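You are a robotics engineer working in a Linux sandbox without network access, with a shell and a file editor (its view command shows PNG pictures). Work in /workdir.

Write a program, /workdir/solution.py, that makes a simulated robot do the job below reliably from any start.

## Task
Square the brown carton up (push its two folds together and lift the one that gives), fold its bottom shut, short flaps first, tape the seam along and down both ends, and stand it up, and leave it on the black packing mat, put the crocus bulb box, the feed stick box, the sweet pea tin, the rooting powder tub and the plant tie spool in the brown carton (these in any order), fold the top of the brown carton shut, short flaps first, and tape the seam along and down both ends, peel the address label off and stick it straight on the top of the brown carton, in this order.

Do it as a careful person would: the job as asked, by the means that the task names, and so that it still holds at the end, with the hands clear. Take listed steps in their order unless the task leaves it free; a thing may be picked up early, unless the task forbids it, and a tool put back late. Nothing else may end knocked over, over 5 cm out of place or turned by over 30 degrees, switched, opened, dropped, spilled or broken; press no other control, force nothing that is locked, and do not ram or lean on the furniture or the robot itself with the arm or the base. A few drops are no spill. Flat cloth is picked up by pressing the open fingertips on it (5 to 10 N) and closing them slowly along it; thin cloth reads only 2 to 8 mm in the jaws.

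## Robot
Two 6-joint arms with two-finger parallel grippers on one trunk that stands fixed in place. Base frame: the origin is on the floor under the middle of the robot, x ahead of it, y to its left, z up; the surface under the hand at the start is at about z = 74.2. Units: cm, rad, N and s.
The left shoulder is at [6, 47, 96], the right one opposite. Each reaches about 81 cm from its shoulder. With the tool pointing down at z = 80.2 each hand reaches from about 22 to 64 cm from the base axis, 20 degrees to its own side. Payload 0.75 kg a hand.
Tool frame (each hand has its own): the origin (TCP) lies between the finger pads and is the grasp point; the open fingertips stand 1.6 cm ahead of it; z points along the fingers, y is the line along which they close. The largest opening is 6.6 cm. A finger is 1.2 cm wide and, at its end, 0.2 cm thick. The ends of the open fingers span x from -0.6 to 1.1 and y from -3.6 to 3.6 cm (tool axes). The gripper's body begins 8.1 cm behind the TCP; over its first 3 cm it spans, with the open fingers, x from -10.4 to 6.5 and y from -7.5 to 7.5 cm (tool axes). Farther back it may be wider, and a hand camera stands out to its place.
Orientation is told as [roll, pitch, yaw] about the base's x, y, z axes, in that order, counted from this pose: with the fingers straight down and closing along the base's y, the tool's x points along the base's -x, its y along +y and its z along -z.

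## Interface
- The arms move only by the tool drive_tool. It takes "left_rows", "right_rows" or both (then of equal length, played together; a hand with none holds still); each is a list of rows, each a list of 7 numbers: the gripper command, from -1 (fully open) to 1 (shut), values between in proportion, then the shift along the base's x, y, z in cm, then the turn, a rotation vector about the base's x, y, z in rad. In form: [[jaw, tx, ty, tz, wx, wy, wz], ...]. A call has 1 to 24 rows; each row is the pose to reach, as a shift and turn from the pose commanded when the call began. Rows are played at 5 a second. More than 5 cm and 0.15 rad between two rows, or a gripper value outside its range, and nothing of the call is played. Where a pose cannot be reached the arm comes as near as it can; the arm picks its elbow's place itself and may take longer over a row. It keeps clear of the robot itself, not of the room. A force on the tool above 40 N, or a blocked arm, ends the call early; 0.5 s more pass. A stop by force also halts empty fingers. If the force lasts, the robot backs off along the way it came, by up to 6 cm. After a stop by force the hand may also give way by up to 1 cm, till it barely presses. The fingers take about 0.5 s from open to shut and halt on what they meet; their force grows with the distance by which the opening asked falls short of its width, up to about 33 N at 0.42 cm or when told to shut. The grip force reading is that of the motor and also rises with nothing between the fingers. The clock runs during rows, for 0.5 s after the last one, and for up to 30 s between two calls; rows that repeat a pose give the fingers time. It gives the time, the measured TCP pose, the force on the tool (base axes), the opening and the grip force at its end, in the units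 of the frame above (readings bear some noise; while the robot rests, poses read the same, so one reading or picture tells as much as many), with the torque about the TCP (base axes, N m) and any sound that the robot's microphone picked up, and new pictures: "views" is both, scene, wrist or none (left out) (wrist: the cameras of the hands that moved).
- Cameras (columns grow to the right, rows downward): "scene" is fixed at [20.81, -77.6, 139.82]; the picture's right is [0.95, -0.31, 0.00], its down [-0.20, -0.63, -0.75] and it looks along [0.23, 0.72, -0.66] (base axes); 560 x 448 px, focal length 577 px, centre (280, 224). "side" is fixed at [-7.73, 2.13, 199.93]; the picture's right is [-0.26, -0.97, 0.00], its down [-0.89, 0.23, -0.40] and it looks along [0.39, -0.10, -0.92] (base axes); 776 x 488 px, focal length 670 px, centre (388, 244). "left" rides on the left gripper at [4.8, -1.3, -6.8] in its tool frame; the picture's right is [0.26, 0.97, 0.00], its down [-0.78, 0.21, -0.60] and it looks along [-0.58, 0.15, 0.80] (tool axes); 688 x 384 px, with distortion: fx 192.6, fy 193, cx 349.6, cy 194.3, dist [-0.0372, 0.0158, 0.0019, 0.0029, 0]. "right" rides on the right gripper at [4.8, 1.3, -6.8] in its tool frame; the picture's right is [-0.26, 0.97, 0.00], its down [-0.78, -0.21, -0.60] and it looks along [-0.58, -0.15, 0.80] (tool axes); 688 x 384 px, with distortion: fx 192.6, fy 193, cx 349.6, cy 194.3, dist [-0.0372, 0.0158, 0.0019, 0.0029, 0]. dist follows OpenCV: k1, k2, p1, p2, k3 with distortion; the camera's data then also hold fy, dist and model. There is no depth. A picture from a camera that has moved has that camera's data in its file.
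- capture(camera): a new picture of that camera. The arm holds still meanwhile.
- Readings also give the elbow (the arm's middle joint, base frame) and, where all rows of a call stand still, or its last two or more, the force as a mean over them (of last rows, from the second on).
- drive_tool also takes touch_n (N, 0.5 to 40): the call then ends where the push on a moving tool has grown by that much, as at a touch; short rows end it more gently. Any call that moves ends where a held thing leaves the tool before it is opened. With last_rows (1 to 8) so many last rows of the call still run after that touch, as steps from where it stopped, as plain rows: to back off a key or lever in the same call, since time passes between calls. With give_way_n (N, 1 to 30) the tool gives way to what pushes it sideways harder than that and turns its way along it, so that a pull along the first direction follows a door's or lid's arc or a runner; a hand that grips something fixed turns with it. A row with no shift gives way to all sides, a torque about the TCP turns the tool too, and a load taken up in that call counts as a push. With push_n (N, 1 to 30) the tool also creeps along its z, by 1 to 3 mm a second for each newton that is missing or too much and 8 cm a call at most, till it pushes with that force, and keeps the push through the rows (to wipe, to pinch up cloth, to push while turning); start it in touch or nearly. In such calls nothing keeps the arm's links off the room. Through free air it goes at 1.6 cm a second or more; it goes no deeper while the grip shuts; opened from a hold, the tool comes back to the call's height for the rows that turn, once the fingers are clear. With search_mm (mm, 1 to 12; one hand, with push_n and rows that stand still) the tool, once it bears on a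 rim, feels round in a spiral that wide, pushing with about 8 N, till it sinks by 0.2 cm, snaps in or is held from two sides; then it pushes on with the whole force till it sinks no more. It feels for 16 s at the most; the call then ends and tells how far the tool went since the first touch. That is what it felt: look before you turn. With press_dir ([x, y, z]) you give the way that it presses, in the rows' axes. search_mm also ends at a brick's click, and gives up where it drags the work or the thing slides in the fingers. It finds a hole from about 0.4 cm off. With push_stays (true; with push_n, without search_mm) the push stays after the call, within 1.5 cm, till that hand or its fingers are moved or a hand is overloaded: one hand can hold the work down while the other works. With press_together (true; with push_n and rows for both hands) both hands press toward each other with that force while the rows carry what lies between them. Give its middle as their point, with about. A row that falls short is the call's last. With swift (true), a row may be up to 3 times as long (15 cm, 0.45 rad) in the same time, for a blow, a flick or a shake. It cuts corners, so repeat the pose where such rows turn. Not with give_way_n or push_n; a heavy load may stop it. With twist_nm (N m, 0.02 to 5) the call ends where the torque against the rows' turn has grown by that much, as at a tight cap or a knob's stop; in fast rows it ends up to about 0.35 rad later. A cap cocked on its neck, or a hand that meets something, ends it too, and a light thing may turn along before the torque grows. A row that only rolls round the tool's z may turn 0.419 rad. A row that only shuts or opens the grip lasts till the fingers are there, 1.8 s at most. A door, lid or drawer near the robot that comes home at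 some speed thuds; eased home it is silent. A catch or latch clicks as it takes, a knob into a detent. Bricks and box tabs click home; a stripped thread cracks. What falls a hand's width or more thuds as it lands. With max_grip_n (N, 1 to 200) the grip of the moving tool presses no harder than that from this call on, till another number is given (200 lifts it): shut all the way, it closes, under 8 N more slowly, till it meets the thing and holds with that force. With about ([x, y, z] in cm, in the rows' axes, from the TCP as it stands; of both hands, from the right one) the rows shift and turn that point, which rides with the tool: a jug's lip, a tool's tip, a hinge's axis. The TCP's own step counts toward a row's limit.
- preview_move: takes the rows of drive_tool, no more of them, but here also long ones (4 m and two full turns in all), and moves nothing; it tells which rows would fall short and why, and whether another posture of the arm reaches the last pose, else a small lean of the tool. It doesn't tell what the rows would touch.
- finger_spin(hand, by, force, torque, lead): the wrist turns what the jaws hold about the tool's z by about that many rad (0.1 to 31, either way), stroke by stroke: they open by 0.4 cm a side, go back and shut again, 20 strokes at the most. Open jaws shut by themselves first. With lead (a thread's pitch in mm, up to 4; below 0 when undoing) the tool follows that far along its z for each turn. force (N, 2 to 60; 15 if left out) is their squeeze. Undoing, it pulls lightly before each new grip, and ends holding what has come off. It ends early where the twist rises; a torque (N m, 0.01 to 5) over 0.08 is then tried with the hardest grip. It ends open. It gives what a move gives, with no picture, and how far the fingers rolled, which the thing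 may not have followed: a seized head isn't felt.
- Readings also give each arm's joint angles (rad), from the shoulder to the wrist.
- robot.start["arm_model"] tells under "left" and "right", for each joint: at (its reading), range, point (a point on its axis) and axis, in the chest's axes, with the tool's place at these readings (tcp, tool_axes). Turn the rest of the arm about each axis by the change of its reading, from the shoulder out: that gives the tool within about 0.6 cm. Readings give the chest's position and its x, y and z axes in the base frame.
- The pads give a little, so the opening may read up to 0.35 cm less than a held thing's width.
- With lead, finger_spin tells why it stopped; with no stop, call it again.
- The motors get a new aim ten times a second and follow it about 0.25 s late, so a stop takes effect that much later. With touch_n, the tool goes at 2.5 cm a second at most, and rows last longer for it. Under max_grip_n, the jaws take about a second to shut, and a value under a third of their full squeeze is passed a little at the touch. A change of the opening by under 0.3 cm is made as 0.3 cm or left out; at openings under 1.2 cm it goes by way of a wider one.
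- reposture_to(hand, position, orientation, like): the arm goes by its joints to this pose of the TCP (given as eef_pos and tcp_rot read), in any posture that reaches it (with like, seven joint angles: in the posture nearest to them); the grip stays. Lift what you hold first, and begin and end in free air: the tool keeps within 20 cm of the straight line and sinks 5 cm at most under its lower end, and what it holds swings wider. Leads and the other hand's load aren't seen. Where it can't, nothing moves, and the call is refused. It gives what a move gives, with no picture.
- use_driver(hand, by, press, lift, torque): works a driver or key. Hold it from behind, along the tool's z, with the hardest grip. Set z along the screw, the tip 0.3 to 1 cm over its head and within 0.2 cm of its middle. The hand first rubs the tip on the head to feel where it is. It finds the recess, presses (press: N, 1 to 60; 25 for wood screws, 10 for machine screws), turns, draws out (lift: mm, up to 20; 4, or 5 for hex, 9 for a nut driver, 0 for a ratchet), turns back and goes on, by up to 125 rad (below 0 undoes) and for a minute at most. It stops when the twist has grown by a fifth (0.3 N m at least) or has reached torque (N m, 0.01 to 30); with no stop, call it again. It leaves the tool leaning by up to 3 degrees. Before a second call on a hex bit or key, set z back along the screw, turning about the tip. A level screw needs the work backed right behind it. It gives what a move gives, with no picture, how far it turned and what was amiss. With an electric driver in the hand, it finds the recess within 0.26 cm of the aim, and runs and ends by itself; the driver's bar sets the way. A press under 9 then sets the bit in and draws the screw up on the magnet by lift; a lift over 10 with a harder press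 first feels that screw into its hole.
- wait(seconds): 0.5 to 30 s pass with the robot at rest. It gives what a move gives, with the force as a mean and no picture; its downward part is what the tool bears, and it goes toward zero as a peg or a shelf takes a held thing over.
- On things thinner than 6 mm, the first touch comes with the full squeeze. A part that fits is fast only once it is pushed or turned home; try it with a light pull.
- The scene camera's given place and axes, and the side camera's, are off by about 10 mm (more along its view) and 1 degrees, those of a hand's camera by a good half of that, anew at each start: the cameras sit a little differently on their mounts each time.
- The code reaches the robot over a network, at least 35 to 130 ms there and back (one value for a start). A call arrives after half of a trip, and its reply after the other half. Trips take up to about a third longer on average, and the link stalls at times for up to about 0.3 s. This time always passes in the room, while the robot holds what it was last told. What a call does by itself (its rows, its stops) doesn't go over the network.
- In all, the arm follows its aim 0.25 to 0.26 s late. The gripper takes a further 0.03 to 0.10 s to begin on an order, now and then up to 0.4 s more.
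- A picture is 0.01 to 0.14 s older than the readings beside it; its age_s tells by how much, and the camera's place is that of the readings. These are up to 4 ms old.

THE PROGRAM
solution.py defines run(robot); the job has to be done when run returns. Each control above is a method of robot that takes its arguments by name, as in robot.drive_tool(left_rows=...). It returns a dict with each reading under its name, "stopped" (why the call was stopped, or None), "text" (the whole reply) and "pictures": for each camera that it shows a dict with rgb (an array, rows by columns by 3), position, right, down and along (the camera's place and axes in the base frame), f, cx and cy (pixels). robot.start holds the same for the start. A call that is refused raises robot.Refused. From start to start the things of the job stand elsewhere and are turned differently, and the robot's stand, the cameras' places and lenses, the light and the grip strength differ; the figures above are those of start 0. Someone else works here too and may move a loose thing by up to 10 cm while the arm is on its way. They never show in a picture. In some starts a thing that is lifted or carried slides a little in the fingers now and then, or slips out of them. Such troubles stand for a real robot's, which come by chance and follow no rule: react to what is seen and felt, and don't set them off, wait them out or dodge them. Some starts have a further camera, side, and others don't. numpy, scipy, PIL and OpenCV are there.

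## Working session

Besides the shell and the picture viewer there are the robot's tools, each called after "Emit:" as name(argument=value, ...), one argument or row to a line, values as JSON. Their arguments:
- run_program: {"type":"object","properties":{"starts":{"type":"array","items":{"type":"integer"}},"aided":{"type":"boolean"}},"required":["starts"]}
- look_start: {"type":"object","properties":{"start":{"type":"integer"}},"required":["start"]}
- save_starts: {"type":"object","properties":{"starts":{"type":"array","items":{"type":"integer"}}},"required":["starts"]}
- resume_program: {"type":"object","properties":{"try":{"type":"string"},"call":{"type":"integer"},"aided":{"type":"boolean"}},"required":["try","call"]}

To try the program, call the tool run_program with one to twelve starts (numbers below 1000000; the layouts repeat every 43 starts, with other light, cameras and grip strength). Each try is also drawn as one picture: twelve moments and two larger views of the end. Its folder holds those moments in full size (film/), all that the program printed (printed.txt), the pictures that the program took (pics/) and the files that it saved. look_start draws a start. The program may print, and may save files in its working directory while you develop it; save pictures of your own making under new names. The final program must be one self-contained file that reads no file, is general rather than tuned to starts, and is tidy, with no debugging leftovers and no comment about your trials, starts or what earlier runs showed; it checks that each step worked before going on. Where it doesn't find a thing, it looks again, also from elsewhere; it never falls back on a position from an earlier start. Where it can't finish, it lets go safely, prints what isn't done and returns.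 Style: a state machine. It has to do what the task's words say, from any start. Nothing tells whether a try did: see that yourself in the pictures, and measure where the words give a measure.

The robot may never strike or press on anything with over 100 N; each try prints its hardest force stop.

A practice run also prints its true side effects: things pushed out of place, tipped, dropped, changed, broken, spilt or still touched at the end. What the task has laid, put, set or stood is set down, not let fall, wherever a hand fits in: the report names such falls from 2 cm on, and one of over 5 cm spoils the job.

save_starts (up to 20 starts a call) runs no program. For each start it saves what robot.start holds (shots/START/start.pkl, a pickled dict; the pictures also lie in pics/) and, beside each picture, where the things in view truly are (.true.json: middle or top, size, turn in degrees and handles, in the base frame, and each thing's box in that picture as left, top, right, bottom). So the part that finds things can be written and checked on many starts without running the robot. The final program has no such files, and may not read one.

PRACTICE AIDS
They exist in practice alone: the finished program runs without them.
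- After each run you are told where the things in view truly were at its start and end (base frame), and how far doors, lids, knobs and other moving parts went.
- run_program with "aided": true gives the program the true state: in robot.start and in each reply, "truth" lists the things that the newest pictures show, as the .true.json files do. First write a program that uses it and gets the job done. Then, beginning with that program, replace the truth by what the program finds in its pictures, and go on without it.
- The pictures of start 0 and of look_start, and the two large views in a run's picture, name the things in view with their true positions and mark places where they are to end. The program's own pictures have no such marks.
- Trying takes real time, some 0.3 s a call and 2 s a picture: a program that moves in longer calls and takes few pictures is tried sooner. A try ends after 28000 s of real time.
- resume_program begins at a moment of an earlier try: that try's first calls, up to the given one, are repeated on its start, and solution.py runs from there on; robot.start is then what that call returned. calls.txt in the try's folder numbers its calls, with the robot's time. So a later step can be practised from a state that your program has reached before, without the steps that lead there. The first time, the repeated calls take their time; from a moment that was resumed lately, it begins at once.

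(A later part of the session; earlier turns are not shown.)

Emit:
run_program(
  starts=[153,158,164,160,165,166,167,168,169,170],
  aided=true,
)

```text
start 153: the program ran to its end; ended at 1184 s after 691 calls; force stops 0; side effects: none; picture: runs/218_start153/film.png
truly, at the start (base frame, cm): brown carton middle [37.5, -7.2, 74.4], turned -110.0 degrees; black packing mat top [38.5, -12.0, 74.2], turned 90.0 degrees; crocus bulb box middle [37.9, 27.1, 76.0], turned 179.0 degrees; brown carton inside top [33.3, -5.7, 82.0], turned -110.0 degrees; feed stick box middle [30.1, 16.7, 75.2], turned -48.0 degrees; sweet pea tin middle [42.8, 12.7, 75.2], turned 11.0 degrees; rooting powder tub middle [54.6, 14.7, 76.0], turned -57.0 degrees; plant tie spool middle [57.0, 7.0, 76.0], turned -80.0 degrees; address label middle [61.6, -22.2, 81.5], turned -86.0 degrees; hanging planter middle [57.0, 36.0, 121.1], turned 90.0 degrees; brown carton back wall middle [32.5, -21.3, 75.3], turned to 178.0 degrees (shut 90.0, open 0.0); brown carton back top flap middle [40.9, -24.3, 75.3], turned to 0.0 degrees (shut 90.0, open 0.0); brown carton back bottom flap middle [24.2, -18.4, 75.3], turned to 0.0 degrees (shut 90.0, open 0.0); brown carton front top flap middle [45.9, -10.2, 74.4], turned to 0.0 degrees (shut 90.0, open 0.0); brown carton left wall middle [38.7, -3.9, 75.0], turned to 2.0 degrees (shut 90.0, open 0.0); brown carton left top flap middle [46.7, -6.7, 75.0], turned to 0.0 degrees (shut 90.0, open 0.0)
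truly, at the end (base frame, cm): brown carton middle [42.9, -8.4, 79.4], turned -164.0 degrees; black packing mat top [38.5, -12.0, 74.2], turned 90.0 degrees; address label middle [40.4, -1.1, 84.7], turned -75.0 degrees; brown carton right top flap middle [33.4, -3.0, 83.8], turned to 94.8 degrees (shut 90.0, open 0.0); brown carton front top flap middle [41.9, -4.7, 84.5], turned to 90.3 degrees (shut 90.0, open 0.0); brown carton back top flap middle [39.1, 2.5, 84.5], turned to 90.4 degrees (shut 90.0, open 0.0); brown carton right wall middle [29.7, -4.2, 79.4], turned to 87.4 degrees (shut 90.0, open 0.0); brown carton back wall middle [38.1, 6.2, 79.4], turned to 92.6 degrees (shut 90.0, open 0.0); brown carton left top flap middle [47.6, 0.8, 83.9], turned to 93.3 degrees (shut 90.0, open 0.0); brown carton left wall middle [51.3, 2.0, 79.4], turned to 87.4 degrees (shut 90.0, open 0.0); hanging planter middle [57.0, 36.0, 121.1], turned 90.0 degrees; label feeder middle [64.1, -22.1, 77.7], turned -86.0 degrees; red tape gun middle [53.3, -39.8, 76.9], turned 8.0 degrees
truly, parts that move: brown carton back wall turns from 90 (shut) to 0 (open) degrees: 178 at the start, 45 to 178 on the way, 92.6 at the end; brown carton back top flap turns from 90 (shut) to 0 (open) degrees: 0 at the start, -69.1 to 90.4 on the way, 90.4 at the end; brown carton back bottom flap turns from 90 (shut) to 0 (open) degrees: 0 at the start, -4 to 90.5 on the way, 90 at the end; brown carton front top flap turns from 90 (shut) to 0 (open) degrees: 0 at the start, -70.4 to 90.4 on the way, 90.3 at the end; brown carton left wall turns from 90 (shut) to 0 (open) degrees: 2 at the start, 2 to 135 on the way, 87.4 at the end; brown carton left top flap turns from 90 (shut) to 0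 (open) degrees: 0 at the start, -0.7 to 157.2 on the way, 93.3 at the end; brown carton left bottom flap turns from 90 (shut) to 0 (open) degrees: 0 at the start, 0 to 156.4 on the way, 89.7 at the end; brown carton front bottom flap turns from 90 (shut) to 0 (open) degrees: 0 at the start, 0 to 90.4 on the way, 90 at the end
20:52:35 pack: the plant tie spool has moved
 end #691 t1183 real 989

start 158: the program ran to its end; ended at 1214 s after 706 calls; force stops 0; side effects: none; picture: runs/218_start158/film.png
truly, at the start (base frame, cm): brown carton middle [38.5, -4.5, 74.4], turned -90.0 degrees; black packing mat top [38.5, -12.0, 74.2], turned 90.0 degrees; crocus bulb box middle [30.5, 13.3, 76.1], turned -5.0 degrees; brown carton inside top [34.0, -4.5, 82.0], turned -90.0 degrees; feed stick box middle [45.8, 27.0, 75.2], turned -102.0 degrees; sweet pea tin middle [32.6, 25.3, 75.1], turned -45.0 degrees; rooting powder tub middle [57.2, 12.5, 76.0], turned 71.0 degrees; plant tie spool middle [56.3, -8.6, 76.0], turned -112.0 degrees; address label middle [61.5, -22.0, 81.5], turned -90.0 degrees; cream windowsill pot middle [41.0, -79.0, 79.0], turned -75.0 degrees; brown carton left bottom flap middle [30.0, -1.0, 75.0], turned to 0.0 degrees (shut 90.0, open 0.0); brown carton left wall middle [38.5, -1.0, 75.0], turned to 2.0 degrees (shut 90.0, open 0.0); slate windowsill pot middle [40.5, -93.0, 79.0], turned -75.0 degrees; terracotta windowsill pot middle [55.0, -79.0, 79.0], turned -75.0 degrees; brown carton front bottom flap middle [29.6, -4.5, 74.4], turned to 0.0 degrees (shut 90.0, open 0.0); brown carton left top flap middle [47.0, -1.0, 75.0], turned to 0.0 degrees (shut 90.0, open 0.0)
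truly, at the end (base frame, cm): brown carton middle [41.5, -8.9, 79.4], turned -164.0 degrees; address label middle [39.2, -1.9, 84.7], turned -74.0 degrees; brown carton right top flap middle [32.0, -3.5, 83.9], turned to 93.4 degrees (shut 90.0, open 0.0); brown carton front top flap middle [40.4, -5.3, 84.5], turned to 90.3 degrees (shut 90.0, open 0.0); brown carton back top flap middle [37.8, 2.0, 84.5], turned to 90.4 degrees (shut 90.0, open 0.0); brown carton right wall middle [28.3, -4.6, 79.4], turned to 87.4 degrees (shut 90.0, open 0.0); brown carton left top flap middle [46.3, 0.2, 83.8], turned to 94.7 degrees (shut 90.0, open 0.0); brown carton back wall middle [36.7, 5.7, 79.4], turned to 92.6 degrees (shut 90.0, open 0.0); brown carton left wall middle [49.9, 1.4, 79.4], turned to 87.4 degrees (shut 90.0, open 0.0); hanging planter middle [57.0, 36.0, 121.1], turned 90.0 degrees; red tape gun middle [42.9, -41.0, 76.9], turned 4.0 degrees; label feeder middle [64.1, -22.0, 77.7], turned -90.0 degrees
truly, parts that move: brown carton left bottom flap turns from 90 (shut) to 0 (open) degrees: 0 at the start, 0 to 157.7 on the way, 89.7 at the end; brown carton left wall turns from 90 (shut) to 0 (open) degrees: 2 at the start, 2 to 135 on the way, 87.4 at the end; brown carton front bottom flap turns from 90 (shut) to 0 (open) degrees: 0 at the start, 0 to 90.4 on the way, 90.1 at the end; brown carton left top flap turns from 90 (shut) to 0 (open) degrees: 0 at the start, -0.6 to 158.9 on the way, 94.7 at the end; brown carton back bottom flap turns from 90 (shut) to 0 (open) degrees: 0 at the start, -2.2 to 90.5 on the way, 90 at the end; brown carton back wall turns from 90 (shut) to 0 (open) degrees: 178 at the start, 45 to 178 on the way, 92.6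 at the end; brown carton right bottom flap turns from 90 (shut) to 0 (open) degrees: -0 at the start, -0 to 161 on the way, 89.7 at the end; brown carton right wall turns from 90 (shut) to 0 (open) degrees: 2 at the start, 2 to 135 on the way, 87.4 at the end
20:52:51 make_room: the crocus bulb box has moved
 make_room: the crocus bulb box has moved
 90:F12.0/11.2@88,L5.1
 end #706 t1213 real 941

start 164: the program ran to its end; ended at 1234 s after 706 calls; force stops 0; side effects: none; picture: runs/218_start164/film.png
truly, at the start (base frame, cm): brown carton middle [38.5, -9.5, 74.4], turned -90.0 degrees; black packing mat top [38.5, -17.0, 74.2], turned 90.0 degrees; crocus bulb box middle [28.7, 16.4, 76.0], turned 95.0 degrees; brown carton inside top [34.0, -9.5, 82.0], turned -90.0 degrees; feed stick box middle [40.2, 19.4, 75.2], turned 121.0 degrees; sweet pea tin middle [56.1, 15.5, 75.1], turned 17.0 degrees; rooting powder tub middle [38.5, 8.1, 76.0], turned 107.0 degrees; plant tie spool middle [52.1, 7.9, 76.0], turned 3.0 degrees; address label middle [61.5, -27.0, 81.5], turned -90.0 degrees; brown carton left bottom flap middle [30.0, -6.0, 75.0], turned to 0.0 degrees (shut 90.0, open 0.0); brown carton front bottom flap middle [29.6, -9.5, 74.4], turned to 0.0 degrees (shut 90.0, open 0.0); brown carton left wall middle [38.5, -6.0, 75.0], turned to 2.0 degrees (shut 90.0, open 0.0); brown carton back bottom flap middle [29.6, -24.5, 75.3], turned to 0.0 degrees (shut 90.0, open 0.0); brown carton back wall middle [38.5, -24.5, 75.3], turned to 178.0 degrees (shut 90.0, open 0.0); hanging planter middle [57.0, 31.0, 121.1], turned 90.0 degrees; brown carton left top flap middle [47.0, -6.0, 75.0], turned to 0.0 degrees (shut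 90.0, open 0.0)
truly, at the end (base frame, cm): brown carton middle [41.6, -14.1, 79.4], turned -165.0 degrees; black packing mat top [38.5, -17.0, 74.2], turned 90.0 degrees; address label middle [39.3, -7.1, 84.7], turned -75.0 degrees; brown carton right top flap middle [32.1, -8.5, 83.8], turned to 94.1 degrees (shut 90.0, open 0.0); brown carton front top flap middle [40.6, -10.4, 84.5], turned to 90.4 degrees (shut 90.0, open 0.0); brown carton back top flap middle [38.0, -3.1, 84.5], turned to 90.4 degrees (shut 90.0, open 0.0); brown carton right wall middle [28.5, -9.7, 79.4], turned to 87.4 degrees (shut 90.0, open 0.0); brown carton left top flap middle [46.5, -5.0, 83.8], turned to 95.1 degrees (shut 90.0, open 0.0); brown carton back wall middle [37.0, 0.6, 79.4], turned to 92.6 degrees (shut 90.0, open 0.0); brown carton left wall middle [50.1, -3.8, 79.4], turned to 87.4 degrees (shut 90.0, open 0.0); hanging planter middle [57.0, 31.0, 121.1], turned 90.0 degrees; red tape gun middle [43.0, -46.4, 76.9], turned 4.0 degrees; label feeder middle [64.1, -27.0, 77.7], turned -90.0 degrees
truly, parts that move: brown carton left bottom flap turns from 90 (shut) to 0 (open) degrees: 0 at the start, 0 to 162.7 on the way, 89.7 at the end; brown carton front bottom flap turns from 90 (shut) to 0 (open) degrees: 0 at the start, 0 to 90.5 on the way, 90 at the end; brown carton left wall turns from 90 (shut) to 0 (open) degrees: 2 at the start, 2 to 135 on the way, 87.4 at the end; brown carton back bottom flap turns from 90 (shut) to 0 (open) degrees: 0 at the start, -1 to 90.5 on the way, 90 at the end; brown carton back wall turns from 90 (shut) to 0 (open) degrees: 178 at the start, 45 to 178 on the way, 92.6 at the end; brown carton left top flap turns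 from 90 (shut) to 0 (open) degrees: 0 at the start, -0.9 to 159.6 on the way, 95.1 at the end; brown carton right bottom flap turns from 90 (shut) to 0 (open) degrees: -0 at the start, -0 to 163.2 on the way, 89.7 at the end; brown carton right wall turns from 90 (shut) to 0 (open) degrees: 2 at the start, 2 to 135 on the way, 87.4 at the end
20:52:50 pack: an arm was stopped (stopped in row 3 (left hand): the held thing left the tool; the commanded pose is now the measured one)
 90:F12.0/11.4@87,L5.0
 end #706 t1234 real 974

start 160: the program ran to its end; ended at 1947 s after 1160 calls; force stops 0; side effects: none; picture: runs/218_start160/film.png
truly, at the start (base frame, cm): brown carton middle [43.5, 0.5, 74.4], turned -90.0 degrees; black packing mat top [43.5, -7.0, 74.2], turned 90.0 degrees; crocus bulb box middle [33.9, 31.4, 76.0], turned 103.0 degrees; brown carton inside top [39.0, 0.5, 82.0], turned -90.0 degrees; feed stick box middle [61.5, 7.4, 75.3], turned 82.0 degrees; sweet pea tin middle [53.8, 21.5, 75.1], turned -87.0 degrees; rooting powder tub middle [60.6, -4.6, 76.1], turned -166.0 degrees; plant tie spool middle [62.4, 21.8, 76.0], turned -41.0 degrees; address label middle [66.5, -17.0, 81.5], turned -90.0 degrees; cream windowsill pot middle [46.0, -74.0, 79.0], turned -75.0 degrees; slate windowsill pot middle [45.5, -88.0, 79.0], turned -75.0 degrees; hanging planter middle [62.0, 41.0, 121.1], turned 90.0 degrees; terracotta windowsill pot middle [60.0, -74.0, 79.0], turned -75.0 degrees; brown carton left bottom flap middle [35.0, 4.0, 75.0], turned to 0.0 degrees (shut 90.0, open 0.0); brown carton left wall middle [43.5, 4.0, 75.0], turned to 2.0 degrees (shut 90.0, open 0.0); brown carton front bottom flap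 middle [34.6, 0.5, 74.4], turned to 0.0 degrees (shut 90.0, open 0.0)
truly, at the end (base frame, cm): brown carton middle [45.4, -3.4, 79.4], turned -164.0 degrees; black packing mat top [43.5, -7.0, 74.2], turned 90.0 degrees; address label middle [42.9, 3.8, 84.7], turned -74.0 degrees; brown carton right top flap middle [35.9, 2.1, 84.0], turned to 91.9 degrees (shut 90.0, open 0.0); brown carton front top flap middle [44.4, 0.3, 84.5], turned to 90.3 degrees (shut 90.0, open 0.0); brown carton back top flap middle [41.6, 7.6, 84.5], turned to 90.3 degrees (shut 90.0, open 0.0); brown carton right wall middle [32.2, 0.9, 79.4], turned to 87.4 degrees (shut 90.0, open 0.0); brown carton back wall middle [40.6, 11.2, 79.4], turned to 92.6 degrees (shut 90.0, open 0.0); brown carton left top flap middle [50.2, 5.8, 83.8], turned to 94.9 degrees (shut 90.0, open 0.0); hanging planter middle [62.0, 41.0, 121.1], turned 90.0 degrees; brown carton left wall middle [53.8, 7.0, 79.4], turned to 87.4 degrees (shut 90.0, open 0.0); red tape gun middle [48.3, -36.4, 76.9], turned 5.0 degrees; leaflet middle [77.9, 12.0, 87.3], turned -90.0 degrees; label feeder middle [69.1, -17.0, 77.7], turned -90.0 degrees
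truly, parts that move: brown carton left bottom flap turns from 90 (shut) to 0 (open) degrees: 0 at the start, 0 to 159.8 on the way, 89.7 at the end; brown carton left wall turns from 90 (shut) to 0 (open) degrees: 2 at the start, 2 to 135 on the way, 87.4 at the end; brown carton front bottom flap turns from 90 (shut) to 0 (open) degrees: 0 at the start, -0.8 to 90.5 on the way, 90.3 at the end; brown carton right bottom flap turns from 90 (shut) to 0 (open) degrees: -0 at the start, -0 to 159.6 on the way, 89.7 at the end; brown carton back bottom flap turns from 90 (shut) to 0 (open) degrees: 0 at the start, -2.2 to 90.5 on the way, 90 at the end; brown carton right wall turns from 90 (shut) to 0 (open) degrees: 2 at the start, 2 to 135 on the way, 87.4 at the end; brown carton back wall turns from 90 (shut) to 0 (open) degrees: 178 at the start, 45 to 178 on the way, 92.6 at the end; brown carton right top flap turns from 90 (shut) to 0 (open) degrees: -0 at the start, -0 to 154.7 on the way, 91.9 at the end
20:52:36 42:F8.6/7.5@41,L6.1 54:F8.9/6.8@57,L6.2 66:F9.6/7.0@71,L6.2 78:F10.8/7.7@86,L6.1 90:F12.0/11.4@88,L6.2
 seal: the tape does not stick to an end wall
 pack: the feed stick box has moved
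 90:F12.0/10.9@90,L5.2
 seal: the tape does not stick to an end wall
 seal: the tape does not stick to an end wall
 seal: the tape does not stick to an end wall
 end #1160 t1947 real 1471

start 165: the program ran to its end; ended at 1321 s after 801 calls; force stops 0; side effects: none; picture: runs/218_start165/film.png
truly, at the start (base frame, cm): brown carton middle [35.0, -3.2, 74.4], turned -81.0 degrees; black packing mat top [43.5, -12.0, 74.2], turned 90.0 degrees; crocus bulb box middle [35.4, 14.9, 76.0], turned 157.0 degrees; brown carton inside top [30.6, -3.9, 82.0], turned -81.0 degrees; feed stick box middle [52.8, 25.2, 75.2], turned -72.0 degrees; sweet pea tin middle [51.0, 12.7, 75.2], turned -90.0 degrees; rooting powder tub middle [60.0, -11.6, 76.1], turned 49.0 degrees; plant tie spool middle [61.1, -3.5, 76.1], turned -57.0 degrees; address label middle [65.3, -24.4, 81.5], turned -79.0 degrees; brown carton left wall middle [34.5, 0.2, 75.0], turned to 2.0 degrees (shut 90.0, open 0.0); brown carton left top flap middle [42.9, 1.5, 75.0], turned to 0.0 degrees (shut 90.0, open 0.0); brown carton left bottom flap middle [26.1, -1.0, 75.0], turned to 0.0 degrees (shut 90.0, open 0.0); brown carton back wall middle [37.2, -18.1, 75.3], turned to 178.0 degrees (shut 90.0, open 0.0); brown carton back bottom flap middle [28.4, -19.4, 75.3], turned to 0.0 degrees (shut 90.0, open 0.0); brown carton front top flap middle [43.8, -1.9, 74.4], turned to 0.0 degrees (shut 90.0, open 0.0); brown carton right wall middle [37.7, -21.6, 74.6], turned to 2.0 degrees (shut 90.0, open 0.0)
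truly, at the end (base frame, cm): brown carton middle [45.3, -9.1, 79.4], turned -165.0 degrees; black packing mat top [43.5, -12.0, 74.2], turned 90.0 degrees; address label middle [42.9, -1.8, 84.7], turned -75.0 degrees; brown carton right top flap middle [35.8, -3.6, 84.0], turned to 92.1 degrees (shut 90.0, open 0.0); brown carton front top flap middle [44.3, -5.4, 84.5], turned to 90.3 degrees (shut 90.0, open 0.0); brown carton back top flap middle [41.7, 1.8, 84.5], turned to 90.3 degrees (shut 90.0, open 0.0); brown carton right wall middle [32.2, -4.7, 79.4], turned to 87.4 degrees (shut 90.0, open 0.0); brown carton back wall middle [40.7, 5.5, 79.4], turned to 92.6 degrees (shut 90.0, open 0.0); brown carton left top flap middle [50.2, 0.0, 83.8], turned to 95.1 degrees (shut 90.0, open 0.0); hanging planter middle [62.0, 36.0, 121.1], turned 90.0 degrees; brown carton left wall middle [53.8, 1.1, 79.4], turned to 87.4 degrees (shut 90.0, open 0.0); red tape gun middle [44.9, -40.8, 76.9], turned 4.0 degrees; leaflet middle [77.9, 7.0, 87.3], turned -90.0 degrees; label feeder middle [67.9, -23.9, 77.7], turned -79.0 degrees
truly, parts that move: brown carton left wall turns from 90 (shut) to 0 (open) degrees: 2 at the start, 2 to 135 on the way, 87.4 at the end; brown carton left top flap turns from 90 (shut) to 0 (open) degrees: 0 at the start, -0.5 to 159.7 on the way, 95.1 at the end; brown carton left bottom flap turns from 90 (shut) to 0 (open) degrees: 0 at the start, 0 to 160.4 on the way, 89.7 at the end; brown carton back wall turns from 90 (shut) to 0 (open) degrees: 178 at the start, 45 to 178 on the way, 92.6 at the end; brown carton back bottom flap turns from 90 (shut) to 0 (open) degrees: 0 at the start, -3.5 to 90.5 on the way, 90 at the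 end; brown carton front top flap turns from 90 (shut) to 0 (open) degrees: 0 at the start, -71.2 to 90.5 on the way, 90.3 at the end; brown carton right wall turns from 90 (shut) to 0 (open) degrees: 2 at the start, 2 to 135 on the way, 87.4 at the end; brown carton right bottom flap turns from 90 (shut) to 0 (open) degrees: -0 at the start, -0 to 161.5 on the way, 89.7 at the end
20:52:36 seal: the tape gun sits askew in the hand
 pack: the crocus bulb box has moved
 pack: the crocus bulb box has moved
 end #801 t1320 real 1061

start 166: the program ran to its end; ended at 1246 s after 732 calls; force stops 0; side effects: none; picture: runs/218_start166/film.png
truly, at the start (base frame, cm): brown carton middle [37.5, -10.4, 74.4], turned -93.0 degrees; black packing mat top [38.5, -12.0, 74.2], turned 90.0 degrees; crocus bulb box middle [38.4, 30.0, 76.0], turned -127.0 degrees; brown carton inside top [33.0, -10.2, 82.0], turned -93.0 degrees; feed stick box middle [41.0, 17.9, 75.2], turned -88.0 degrees; sweet pea tin middle [55.4, 24.9, 75.1], turned 88.0 degrees; rooting powder tub middle [50.6, 13.8, 76.0], turned -78.0 degrees; plant tie spool middle [55.0, -10.3, 76.1], turned 97.0 degrees; address label middle [58.3, -24.0, 81.5], turned -90.0 degrees; brown carton left bottom flap middle [29.1, -6.5, 75.0], turned to 0.0 degrees (shut 90.0, open 0.0); brown carton left wall middle [37.6, -6.9, 75.0], turned to 2.0 degrees (shut 90.0, open 0.0); brown carton front bottom flap middle [28.6, -10.0, 74.4], turned to 0.0 degrees (shut 90.0, open 0.0); brown carton back bottom flap middle [27.9, -25.0, 75.3], turned to 0.0 degrees (shut 90.0, open 0.0); brown carton back wall middle [36.8, -25.4, 75.3], turned to 178.0 degrees (shut 90.0, open 0.0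); brown carton left top flap middle [46.1, -7.3, 75.0], turned to 0.0 degrees (shut 90.0, open 0.0); brown carton front top flap middle [46.3, -10.8, 74.4], turned to 0.0 degrees (shut 90.0, open 0.0)
truly, at the end (base frame, cm): brown carton middle [42.2, -8.5, 79.4], turned -165.0 degrees; address label middle [39.6, -1.3, 84.7], turned -76.0 degrees; brown carton right top flap middle [32.7, -3.0, 83.9], turned to 93.2 degrees (shut 90.0, open 0.0); brown carton front top flap middle [41.2, -4.8, 84.5], turned to 90.3 degrees (shut 90.0, open 0.0); brown carton back top flap middle [38.6, 2.4, 84.5], turned to 90.4 degrees (shut 90.0, open 0.0); brown carton right wall middle [29.1, -4.1, 79.4], turned to 87.4 degrees (shut 90.0, open 0.0); brown carton left top flap middle [47.1, 0.6, 83.8], turned to 95.0 degrees (shut 90.0, open 0.0); brown carton back wall middle [37.6, 6.1, 79.4], turned to 92.6 degrees (shut 90.0, open 0.0); brown carton left wall middle [50.7, 1.8, 79.4], turned to 87.4 degrees (shut 90.0, open 0.0); hanging planter middle [57.0, 36.0, 121.1], turned 90.0 degrees; label feeder middle [60.8, -24.0, 77.7], turned -90.0 degrees; red tape gun middle [44.9, -45.3, 76.9], turned 1.0 degrees
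truly, parts that move: brown carton left bottom flap turns from 90 (shut) to 0 (open) degrees: 0 at the start, 0 to 159.8 on the way, 89.7 at the end; brown carton left wall turns from 90 (shut) to 0 (open) degrees: 2 at the start, 2 to 135 on the way, 87.4 at the end; brown carton front bottom flap turns from 90 (shut) to 0 (open) degrees: 0 at the start, 0 to 90.5 on the way, 90 at the end; brown carton back bottom flap turns from 90 (shut) to 0 (open) degrees: 0 at the start, -1.8 to 90.5 on the way, 90 at the end; brown carton back wall turns from 90 (shut) to 0 (open) degrees: 178 at the start, 45 to 178 on the way, 92.6 at the end; brown carton left top flap turns from 90 (shut) to 0 (open) degrees: 0 at the start, -1 to 160.3 on the way, 95 at the end; brown carton front top flap turns from 90 (shut) to 0 (open) degrees: 0 at the start, -72.5 to 90.5 on the way, 90.3 at the end; brown carton back top flap turns from 90 (shut) to 0 (open) degrees: 0 at the start, -71.2 to 90.4 on the way, 90.4 at the end
20:52:21 pack: the crocus bulb box has moved
 90:F12.0/11.1@89,L5.0
 end #732 t1246 real 998

start 167: the program ran to its end; ended at 595 s after 381 calls; force stops 0; side effects: none; picture: runs/218_start167/film.png
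truly, at the start (base frame, cm): brown carton middle [38.5, 0.5, 74.4], turned -90.0 degrees; black packing mat top [38.5, -7.0, 74.2], turned 90.0 degrees; crocus bulb box middle [42.2, 19.1, 76.1], turned 167.0 degrees; brown carton inside top [34.0, 0.5, 82.0], turned -90.0 degrees; feed stick box middle [40.1, 32.0, 75.2], turned 94.0 degrees; sweet pea tin middle [56.8, 1.0, 75.2], turned -118.0 degrees; rooting powder tub middle [51.4, 30.5, 76.0], turned -148.0 degrees; plant tie spool middle [54.8, 9.7, 76.2], turned -179.0 degrees; address label middle [61.5, -17.0, 81.5], turned -90.0 degrees; hanging planter middle [57.0, 41.0, 121.1], turned 90.0 degrees; brown carton back bottom flap middle [29.6, -14.5, 75.3], turned to 0.0 degrees (shut 90.0, open 0.0); brown carton back wall middle [38.5, -14.5, 75.3], turned to 178.0 degrees (shut 90.0, open 0.0); brown carton front bottom flap middle [29.6, 0.5, 74.4], turned to 0.0 degrees (shut 90.0, open 0.0); brown carton back top flap middle [47.4, -14.5, 75.3], turned to 0.0 degrees (shut 90.0, open 0.0); brown carton left bottom flap middle [30.0, 4.0, 75.0], turned to 0.0 degrees (shut 90.0, open 0.0); brown carton left wall middle [38.5, 4.0, 75.0], turned to 2.0 degrees (shut 90.0, open 0.0)
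truly, at the end (base frame, cm): brown carton middle [41.8, -5.6, 86.8], turned 137.0 degrees; crocus bulb box middle [42.2, 19.1, 76.1], turned 167.0 degrees; feed stick box middle [40.1, 32.0, 75.2], turned 94.0 degrees; sweet pea tin middle [29.4, 27.5, 75.1], turned -40.0 degrees; rooting powder tub middle [51.4, 30.5, 76.0], turned -148.0 degrees; plant tie spool middle [54.8, 9.7, 76.2], turned -179.0 degrees; address label middle [61.5, -17.0, 81.5], turned -90.0 degrees; hanging planter middle [57.0, 41.0, 121.1], turned 90.0 degrees; brown carton back bottom flap middle [32.9, -14.1, 94.2], turned to 53.4 degrees (shut 90.0, open 0.0); brown carton back wall middle [30.8, -16.3, 86.8], turned to 92.6 degrees (shut 90.0, open 0.0); brown carton left bottom flap middle [41.8, -15.9, 91.1], turned to 95.9 degrees (shut 90.0, open 0.0); cream windowsill pot middle [41.0, -74.0, 79.0], turned -75.0 degrees; brown carton left wall middle [44.5, -18.6, 86.8], turned to 87.4 degrees (shut 90.0, open 0.0); red tape gun middle [55.3, -35.1, 76.9], turned -169.0 degrees; brown carton back top flap middle [30.9, -16.3, 78.0], turned to 1.5 degrees (shut 90.0, open 0.0); tube plug middle [49.6, 64.4, 74.7], turned -90.0 degrees
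truly, parts that move: brown carton back bottom flap turns from 90 (shut) to 0 (open) degrees: 0 at the start, -1.4 to 90.6 on the way, 53.4 at the end; brown carton back wall turns from 90 (shut) to 0 (open) degrees: 178 at the start, 45 to 178 on the way, 92.6 at the end; brown carton front bottom flap turns from 90 (shut) to 0 (open) degrees: 0 at the start, 0 to 90.5 on the way, 53.4 at the end; brown carton back top flap turns from 90 (shut) to 0 (open) degrees: 0 at the start, -0.9 to 9.5 on the way, 1.5 at the end; brown carton left bottom flap turns from 90 (shut) to 0 (open) degrees: 0 at the start, 0 to 161.4 on the way, 95.9 at the end; brown carton left wall turns from 90 (shut) to 0 (open) degrees: 2 at the start, 2 to 135 on the way, 87.4 at the end; brown carton left top flap turns from 90 (shut) to 0 (open) degrees: 0 at the start, 0 to 0 on the way, 0 at the end; brown carton right bottom flap turns from 90 (shut) to 0 (open) degrees: -0 at the start, -0 to 157.7 on the way, 94.1 at the end
20:52:21 18:F5.7/5.8@11,L6.5 30:F8.0/6.8@27,L6.9 42:F8.6/6.3@44,L6.9 54:F8.5/6.2@57,L6.8 66:F9.1/7.0@68,L6.7 78:F10.8/8.2@84,L6.5 90:F12.0/10.8@90,L6.4
 seal: the tape gun sits askew in the hand
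 seal: an arm was stopped (stopped in row 8 (right hand): the held thing left the tool; the commanded pose is now the measured one)
 seal: the tape gun is not in the hand
 80:F10.4/8.9@83,L5.1 90:F12.0/11.9@85,L5.3
 seal: the tape gun is not in the hand
 Traceback Failed it did not work in 4 tries [('step', 2303), ('step', 2260)]
 end #381 t595 real 551

start 168: the program ran to its end; ended at 1241 s after 747 calls; force stops 0; side effects: none; picture: runs/218_start168/film.png
truly, at the start (base frame, cm): brown carton middle [38.5, -4.5, 74.4], turned -90.0 degrees; black packing mat top [38.5, -12.0, 74.2], turned 90.0 degrees; crocus bulb box middle [29.9, 13.2, 76.1], turned -117.0 degrees; brown carton inside top [34.0, -4.5, 82.0], turned -90.0 degrees; feed stick box middle [39.8, 20.6, 75.2], turned 112.0 degrees; sweet pea tin middle [48.8, 16.5, 75.1], turned -87.0 degrees; rooting powder tub middle [57.8, 16.1, 76.0], turned -44.0 degrees; plant tie spool middle [56.0, -9.6, 76.1], turned -110.0 degrees; address label middle [61.5, -22.0, 81.5], turned -90.0 degrees; cream windowsill pot middle [41.0, -79.0, 79.0], turned -75.0 degrees; brown carton left bottom flap middle [30.0, -1.0, 75.0], turned to 0.0 degrees (shut 90.0, open 0.0); slate windowsill pot middle [40.5, -93.0, 79.0], turned -75.0 degrees; brown carton left wall middle [38.5, -1.0, 75.0], turned to 2.0 degrees (shut 90.0, open 0.0); terracotta windowsill pot middle [55.0, -79.0, 79.0], turned -75.0 degrees; brown carton front bottom flap middle [29.6, -4.5, 74.4], turned to 0.0 degrees (shut 90.0, open 0.0); brown carton left top flap middle [47.0, -1.0, 75.0], turned to 0.0 degrees (shut 90.0, open 0.0)
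truly, at the end (base frame, cm): brown carton middle [42.0, -9.1, 79.4], turned -164.0 degrees; black packing mat top [38.5, -12.0, 74.2], turned 90.0 degrees; address label middle [39.4, -2.3, 84.7], turned -74.0 degrees; brown carton right top flap middle [32.5, -3.7, 83.9], turned to 93.4 degrees (shut 90.0, open 0.0); brown carton front top flap middle [41.0, -5.5, 84.5], turned to 90.3 degrees (shut 90.0, open 0.0); brown carton back top flap middle [38.3, 1.8, 84.5], turned to 90.4 degrees (shut 90.0, open 0.0); brown carton right wall middle [28.9, -4.9, 79.4], turned to 87.6 degrees (shut 90.0, open 0.0); brown carton left top flap middle [46.8, 0.0, 83.9], turned to 93.6 degrees (shut 90.0, open 0.0); brown carton back wall middle [37.2, 5.4, 79.4], turned to 92.4 degrees (shut 90.0, open 0.0); brown carton left wall middle [50.4, 1.2, 79.4], turned to 87.6 degrees (shut 90.0, open 0.0); hanging planter middle [57.0, 36.0, 121.1], turned 90.0 degrees; red tape gun middle [42.8, -41.2, 76.9], turned 5.0 degrees; label feeder middle [64.1, -22.0, 77.7], turned -90.0 degrees
truly, parts that move: brown carton left bottom flap turns from 90 (shut) to 0 (open) degrees: 0 at the start, 0 to 160.1 on the way, 89.7 at the end; brown carton left wall turns from 90 (shut) to 0 (open) degrees: 2 at the start, 2 to 135 on the way, 87.6 at the end; brown carton front bottom flap turns from 90 (shut) to 0 (open) degrees: 0 at the start, 0 to 90.5 on the way, 90.3 at the end; brown carton left top flap turns from 90 (shut) to 0 (open) degrees: 0 at the start, -0.8 to 157.2 on the way, 93.6 at the end; brown carton back bottom flap turns from 90 (shut) to 0 (open) degrees: 0 at the start, -2.4 to 90.5 on the way, 90 at the end; brown carton back wall turns from 90 (shut) to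 0 (open) degrees: 178 at the start, 45 to 178 on the way, 92.4 at the end; brown carton right bottom flap turns from 90 (shut) to 0 (open) degrees: -0 at the start, -0 to 159.3 on the way, 89.7 at the end; brown carton right wall turns from 90 (shut) to 0 (open) degrees: 2 at the start, 2 to 135 on the way, 87.6 at the end
20:52:20 90:F12.0/11.3@88,L5.1
 pack: the feed stick box has moved
 3:F5.2/4.1@2,L6.2 20:F6.1/5.1@19,L6.3 38:F6.5/5.7@36,L6.3 55:F6.9/6.9@50,L6.3 72:F9.1/9.5@66,L6.0   #586 MOVED brown carton by [-0.7 -0.7  0.   0.   0 90:F12.0/10.9@90,L5.0
 end #747 t1241 real 988

start 169: the program ran to its end; ended at 1180 s after 693 calls; force stops 0; side effects: none; picture: runs/218_start169/film.png
truly, at the start (base frame, cm): brown carton middle [43.5, -4.5, 74.4], turned -90.0 degrees; black packing mat top [43.5, -12.0, 74.2], turned 90.0 degrees; crocus bulb box middle [32.4, 21.3, 76.0], turned 89.0 degrees; brown carton inside top [39.0, -4.5, 82.0], turned -90.0 degrees; feed stick box middle [41.8, 27.4, 75.2], turned -176.0 degrees; sweet pea tin middle [52.7, 18.4, 75.1], turned 113.0 degrees; rooting powder tub middle [62.7, 20.6, 76.0], turned -83.0 degrees; plant tie spool middle [62.8, 8.8, 76.0], turned -93.0 degrees; address label middle [66.5, -22.0, 81.5], turned -90.0 degrees; brown carton back bottom flap middle [34.6, -19.5, 75.3], turned to 0.0 degrees (shut 90.0, open 0.0); brown carton front bottom flap middle [34.6, -4.5, 74.4], turned to 0.0 degrees (shut 90.0, open 0.0); brown carton left bottom flap middle [35.0, -1.0, 75.0], turned to 0.0 degrees (shut 90.0, open 0.0); brown carton back wall middle [43.5, -19.5, 75.3], turned to 178.0 degrees (shut 90.0, open 0.0); brown carton right wall middle [43.5, -23.0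, 74.6], turned to 2.0 degrees (shut 90.0, open 0.0); brown carton left wall middle [43.5, -1.0, 75.0], turned to 2.0 degrees (shut 90.0, open 0.0); hanging planter middle [62.0, 36.0, 121.1], turned 90.0 degrees
truly, at the end (base frame, cm): brown carton middle [45.0, -8.4, 79.4], turned -166.0 degrees; black packing mat top [43.5, -12.0, 74.2], turned 90.0 degrees; address label middle [42.8, -1.1, 84.7], turned -75.0 degrees; brown carton right top flap middle [35.7, -2.8, 84.0], turned to 91.8 degrees (shut 90.0, open 0.0); brown carton front top flap middle [44.1, -4.7, 84.5], turned to 90.4 degrees (shut 90.0, open 0.0); brown carton back top flap middle [41.7, 2.6, 84.5], turned to 90.3 degrees (shut 90.0, open 0.0); brown carton right wall middle [32.0, -3.8, 79.4], turned to 88.1 degrees (shut 90.0, open 0.0); brown carton left top flap middle [50.1, 0.7, 83.8], turned to 95.1 degrees (shut 90.0, open 0.0); brown carton back wall middle [40.8, 6.3, 79.4], turned to 91.9 degrees (shut 90.0, open 0.0); hanging planter middle [62.0, 36.0, 121.1], turned 90.0 degrees; brown carton left wall middle [53.7, 1.7, 79.4], turned to 88.1 degrees (shut 90.0, open 0.0); red tape gun middle [48.4, -41.3, 76.9], turned 1.0 degrees; leaflet middle [77.9, 7.0, 87.3], turned -90.0 degrees; label feeder middle [69.1, -22.0, 77.7], turned -90.0 degrees
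truly, parts that move: brown carton back bottom flap turns from 90 (shut) to 0 (open) degrees: 0 at the start, -1.9 to 90.6 on the way, 90 at the end; brown carton front bottom flap turns from 90 (shut) to 0 (open) degrees: 0 at the start, 0 to 90.5 on the way, 90 at the end; brown carton left bottom flap turns from 90 (shut) to 0 (open) degrees: 0 at the start, 0 to 161.1 on the way, 89.7 at the end; brown carton back wall turns from 90 (shut) to 0 (open) degrees: 178 at the start, 45.2 to 178 on the way, 91.9 at the end; brown carton right wall turns from 90 (shut) to 0 (open) degrees: 2 at the start, 2 to 134.8 on the way, 88.1 at the end; brown carton left wall turns from 90 (shut) to 0 (open) degrees: 2 at the start, 2 to 134.8 on the way, 88.1 at the end; brown carton back top flap turns from 90 (shut) to 0 (open) degrees: 0 at the start, -72.1 to 90.4 on the way, 90.3 at the end; brown carton right top flap turns from 90 (shut) to 0 (open) degrees: -0 at the start, -0 to 154.1 on the way, 91.8 at the end
20:52:36 pack: the feed stick box has moved
 3:F5.2/3.9@2,L6.4 20:F6.1/4.9@19,L6.5 38:F6.5/5.9@34,L6.4 55:F6.9/6.9@49,L6.4 72:F9.1/9.4@66,L6.1   #541 MOVED brown carton by [-0.7 -0.7  0.   0.   0 90:F12.0/11.0@90,L5.1
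 end #693 t1180 real 957

start 170: the program ran to its end; ended at 1253 s after 731 calls; force stops 0; side effects: none; picture: runs/218_start170/film.png
truly, at the start (base frame, cm): brown carton middle [39.9, -6.7, 74.4], turned -110.0 degrees; black packing mat top [38.5, -12.0, 74.2], turned 90.0 degrees; crocus bulb box middle [31.4, 28.7, 76.0], turned -75.0 degrees; brown carton inside top [35.7, -5.2, 82.0], turned -110.0 degrees; feed stick box middle [39.8, 18.3, 75.2], turned -87.0 degrees; sweet pea tin middle [52.8, 22.1, 75.1], turned 162.0 degrees; rooting powder tub middle [29.7, 18.3, 76.0], turned -88.0 degrees; plant tie spool middle [56.1, 12.3, 76.0], turned -142.0 degrees; address label middle [57.7, -25.3, 81.5], turned -82.0 degrees; hanging planter middle [57.0, 36.0, 121.1], turned 90.0 degrees; brown carton left bottom flap middle [33.1, -0.5, 75.0], turned to 0.0 degrees (shut 90.0, open 0.0); brown carton front bottom flap middle [31.5, -3.6, 74.4], turned to 0.0 degrees (shut 90.0, open 0.0); brown carton left wall middle [41.1, -3.4, 75.0], turned to 2.0 degrees (shut 90.0, open 0.0); brown carton back bottom flap middle [26.3, -17.7, 75.3], turned to 0.0 degrees (shut 90.0, open 0.0); brown carton back wall middle [34.7, -20.8, 75.3], turned to 178.0 degrees (shut 90.0, open 0.0); brown carton left top flap middle [49.1, -6.4, 75.0], turned to 0.0 degrees (shut 90.0, open 0.0)
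truly, at the end (base frame, cm): brown carton middle [42.8, -8.2, 79.4], turned -165.0 degrees; black packing mat top [38.5, -12.0, 74.2], turned 90.0 degrees; address label middle [40.3, -0.9, 84.7], turned -74.0 degrees; brown carton right top flap middle [33.2, -2.7, 83.7], turned to 95.6 degrees (shut 90.0, open 0.0); brown carton front top flap middle [41.7, -4.5, 84.5], turned to 90.3 degrees (shut 90.0, open 0.0); brown carton back top flap middle [39.1, 2.8, 84.5], turned to 90.4 degrees (shut 90.0, open 0.0); brown carton right wall middle [29.6, -3.8, 79.4], turned to 87.4 degrees (shut 90.0, open 0.0); brown carton left top flap middle [47.6, 0.9, 83.9], turned to 93.5 degrees (shut 90.0, open 0.0); brown carton back wall middle [38.1, 6.4, 79.4], turned to 92.6 degrees (shut 90.0, open 0.0); brown carton left wall middle [51.2, 2.1, 79.4], turned to 87.4 degrees (shut 90.0, open 0.0); hanging planter middle [57.0, 36.0, 121.1], turned 90.0 degrees; label feeder middle [60.3, -24.9, 77.7], turned -82.0 degrees; red tape gun middle [42.1, -43.8, 76.9], turned 0.0 degrees
truly, parts that move: brown carton left bottom flap turns from 90 (shut) to 0 (open) degrees: 0 at the start, 0 to 160.4 on the way, 89.7 at the end; brown carton front bottom flap turns from 90 (shut) to 0 (open) degrees: 0 at the start, 0 to 90.5 on the way, 90 at the end; brown carton left wall turns from 90 (shut) to 0 (open) degrees: 2 at the start, 2 to 135 on the way, 87.4 at the end; brown carton back bottom flap turns from 90 (shut) to 0 (open) degrees: 0 at the start, -1.6 to 90.4 on the way, 90 at the end; brown carton back wall turns from 90 (shut) to 0 (open) degrees: 178 at the start, 45 to 178 on the way, 92.6 at the end; brown carton left top flap turns from 90 (shut) to 0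 (open) degrees: 0 at the start, -0.1 to 157.4 on the way, 93.5 at the end; brown carton back top flap turns from 90 (shut) to 0 (open) degrees: 0 at the start, -74 to 90.5 on the way, 90.4 at the end; brown carton front top flap turns from 90 (shut) to 0 (open) degrees: 0 at the start, -72.8 to 90.4 on the way, 90.3 at the end
20:52:21 square_up: a finger slipped over a fold
 pack: the feed stick box has moved
 90:F12.0/11.1@89,L5.0
 end #731 t1252 real 1017
```

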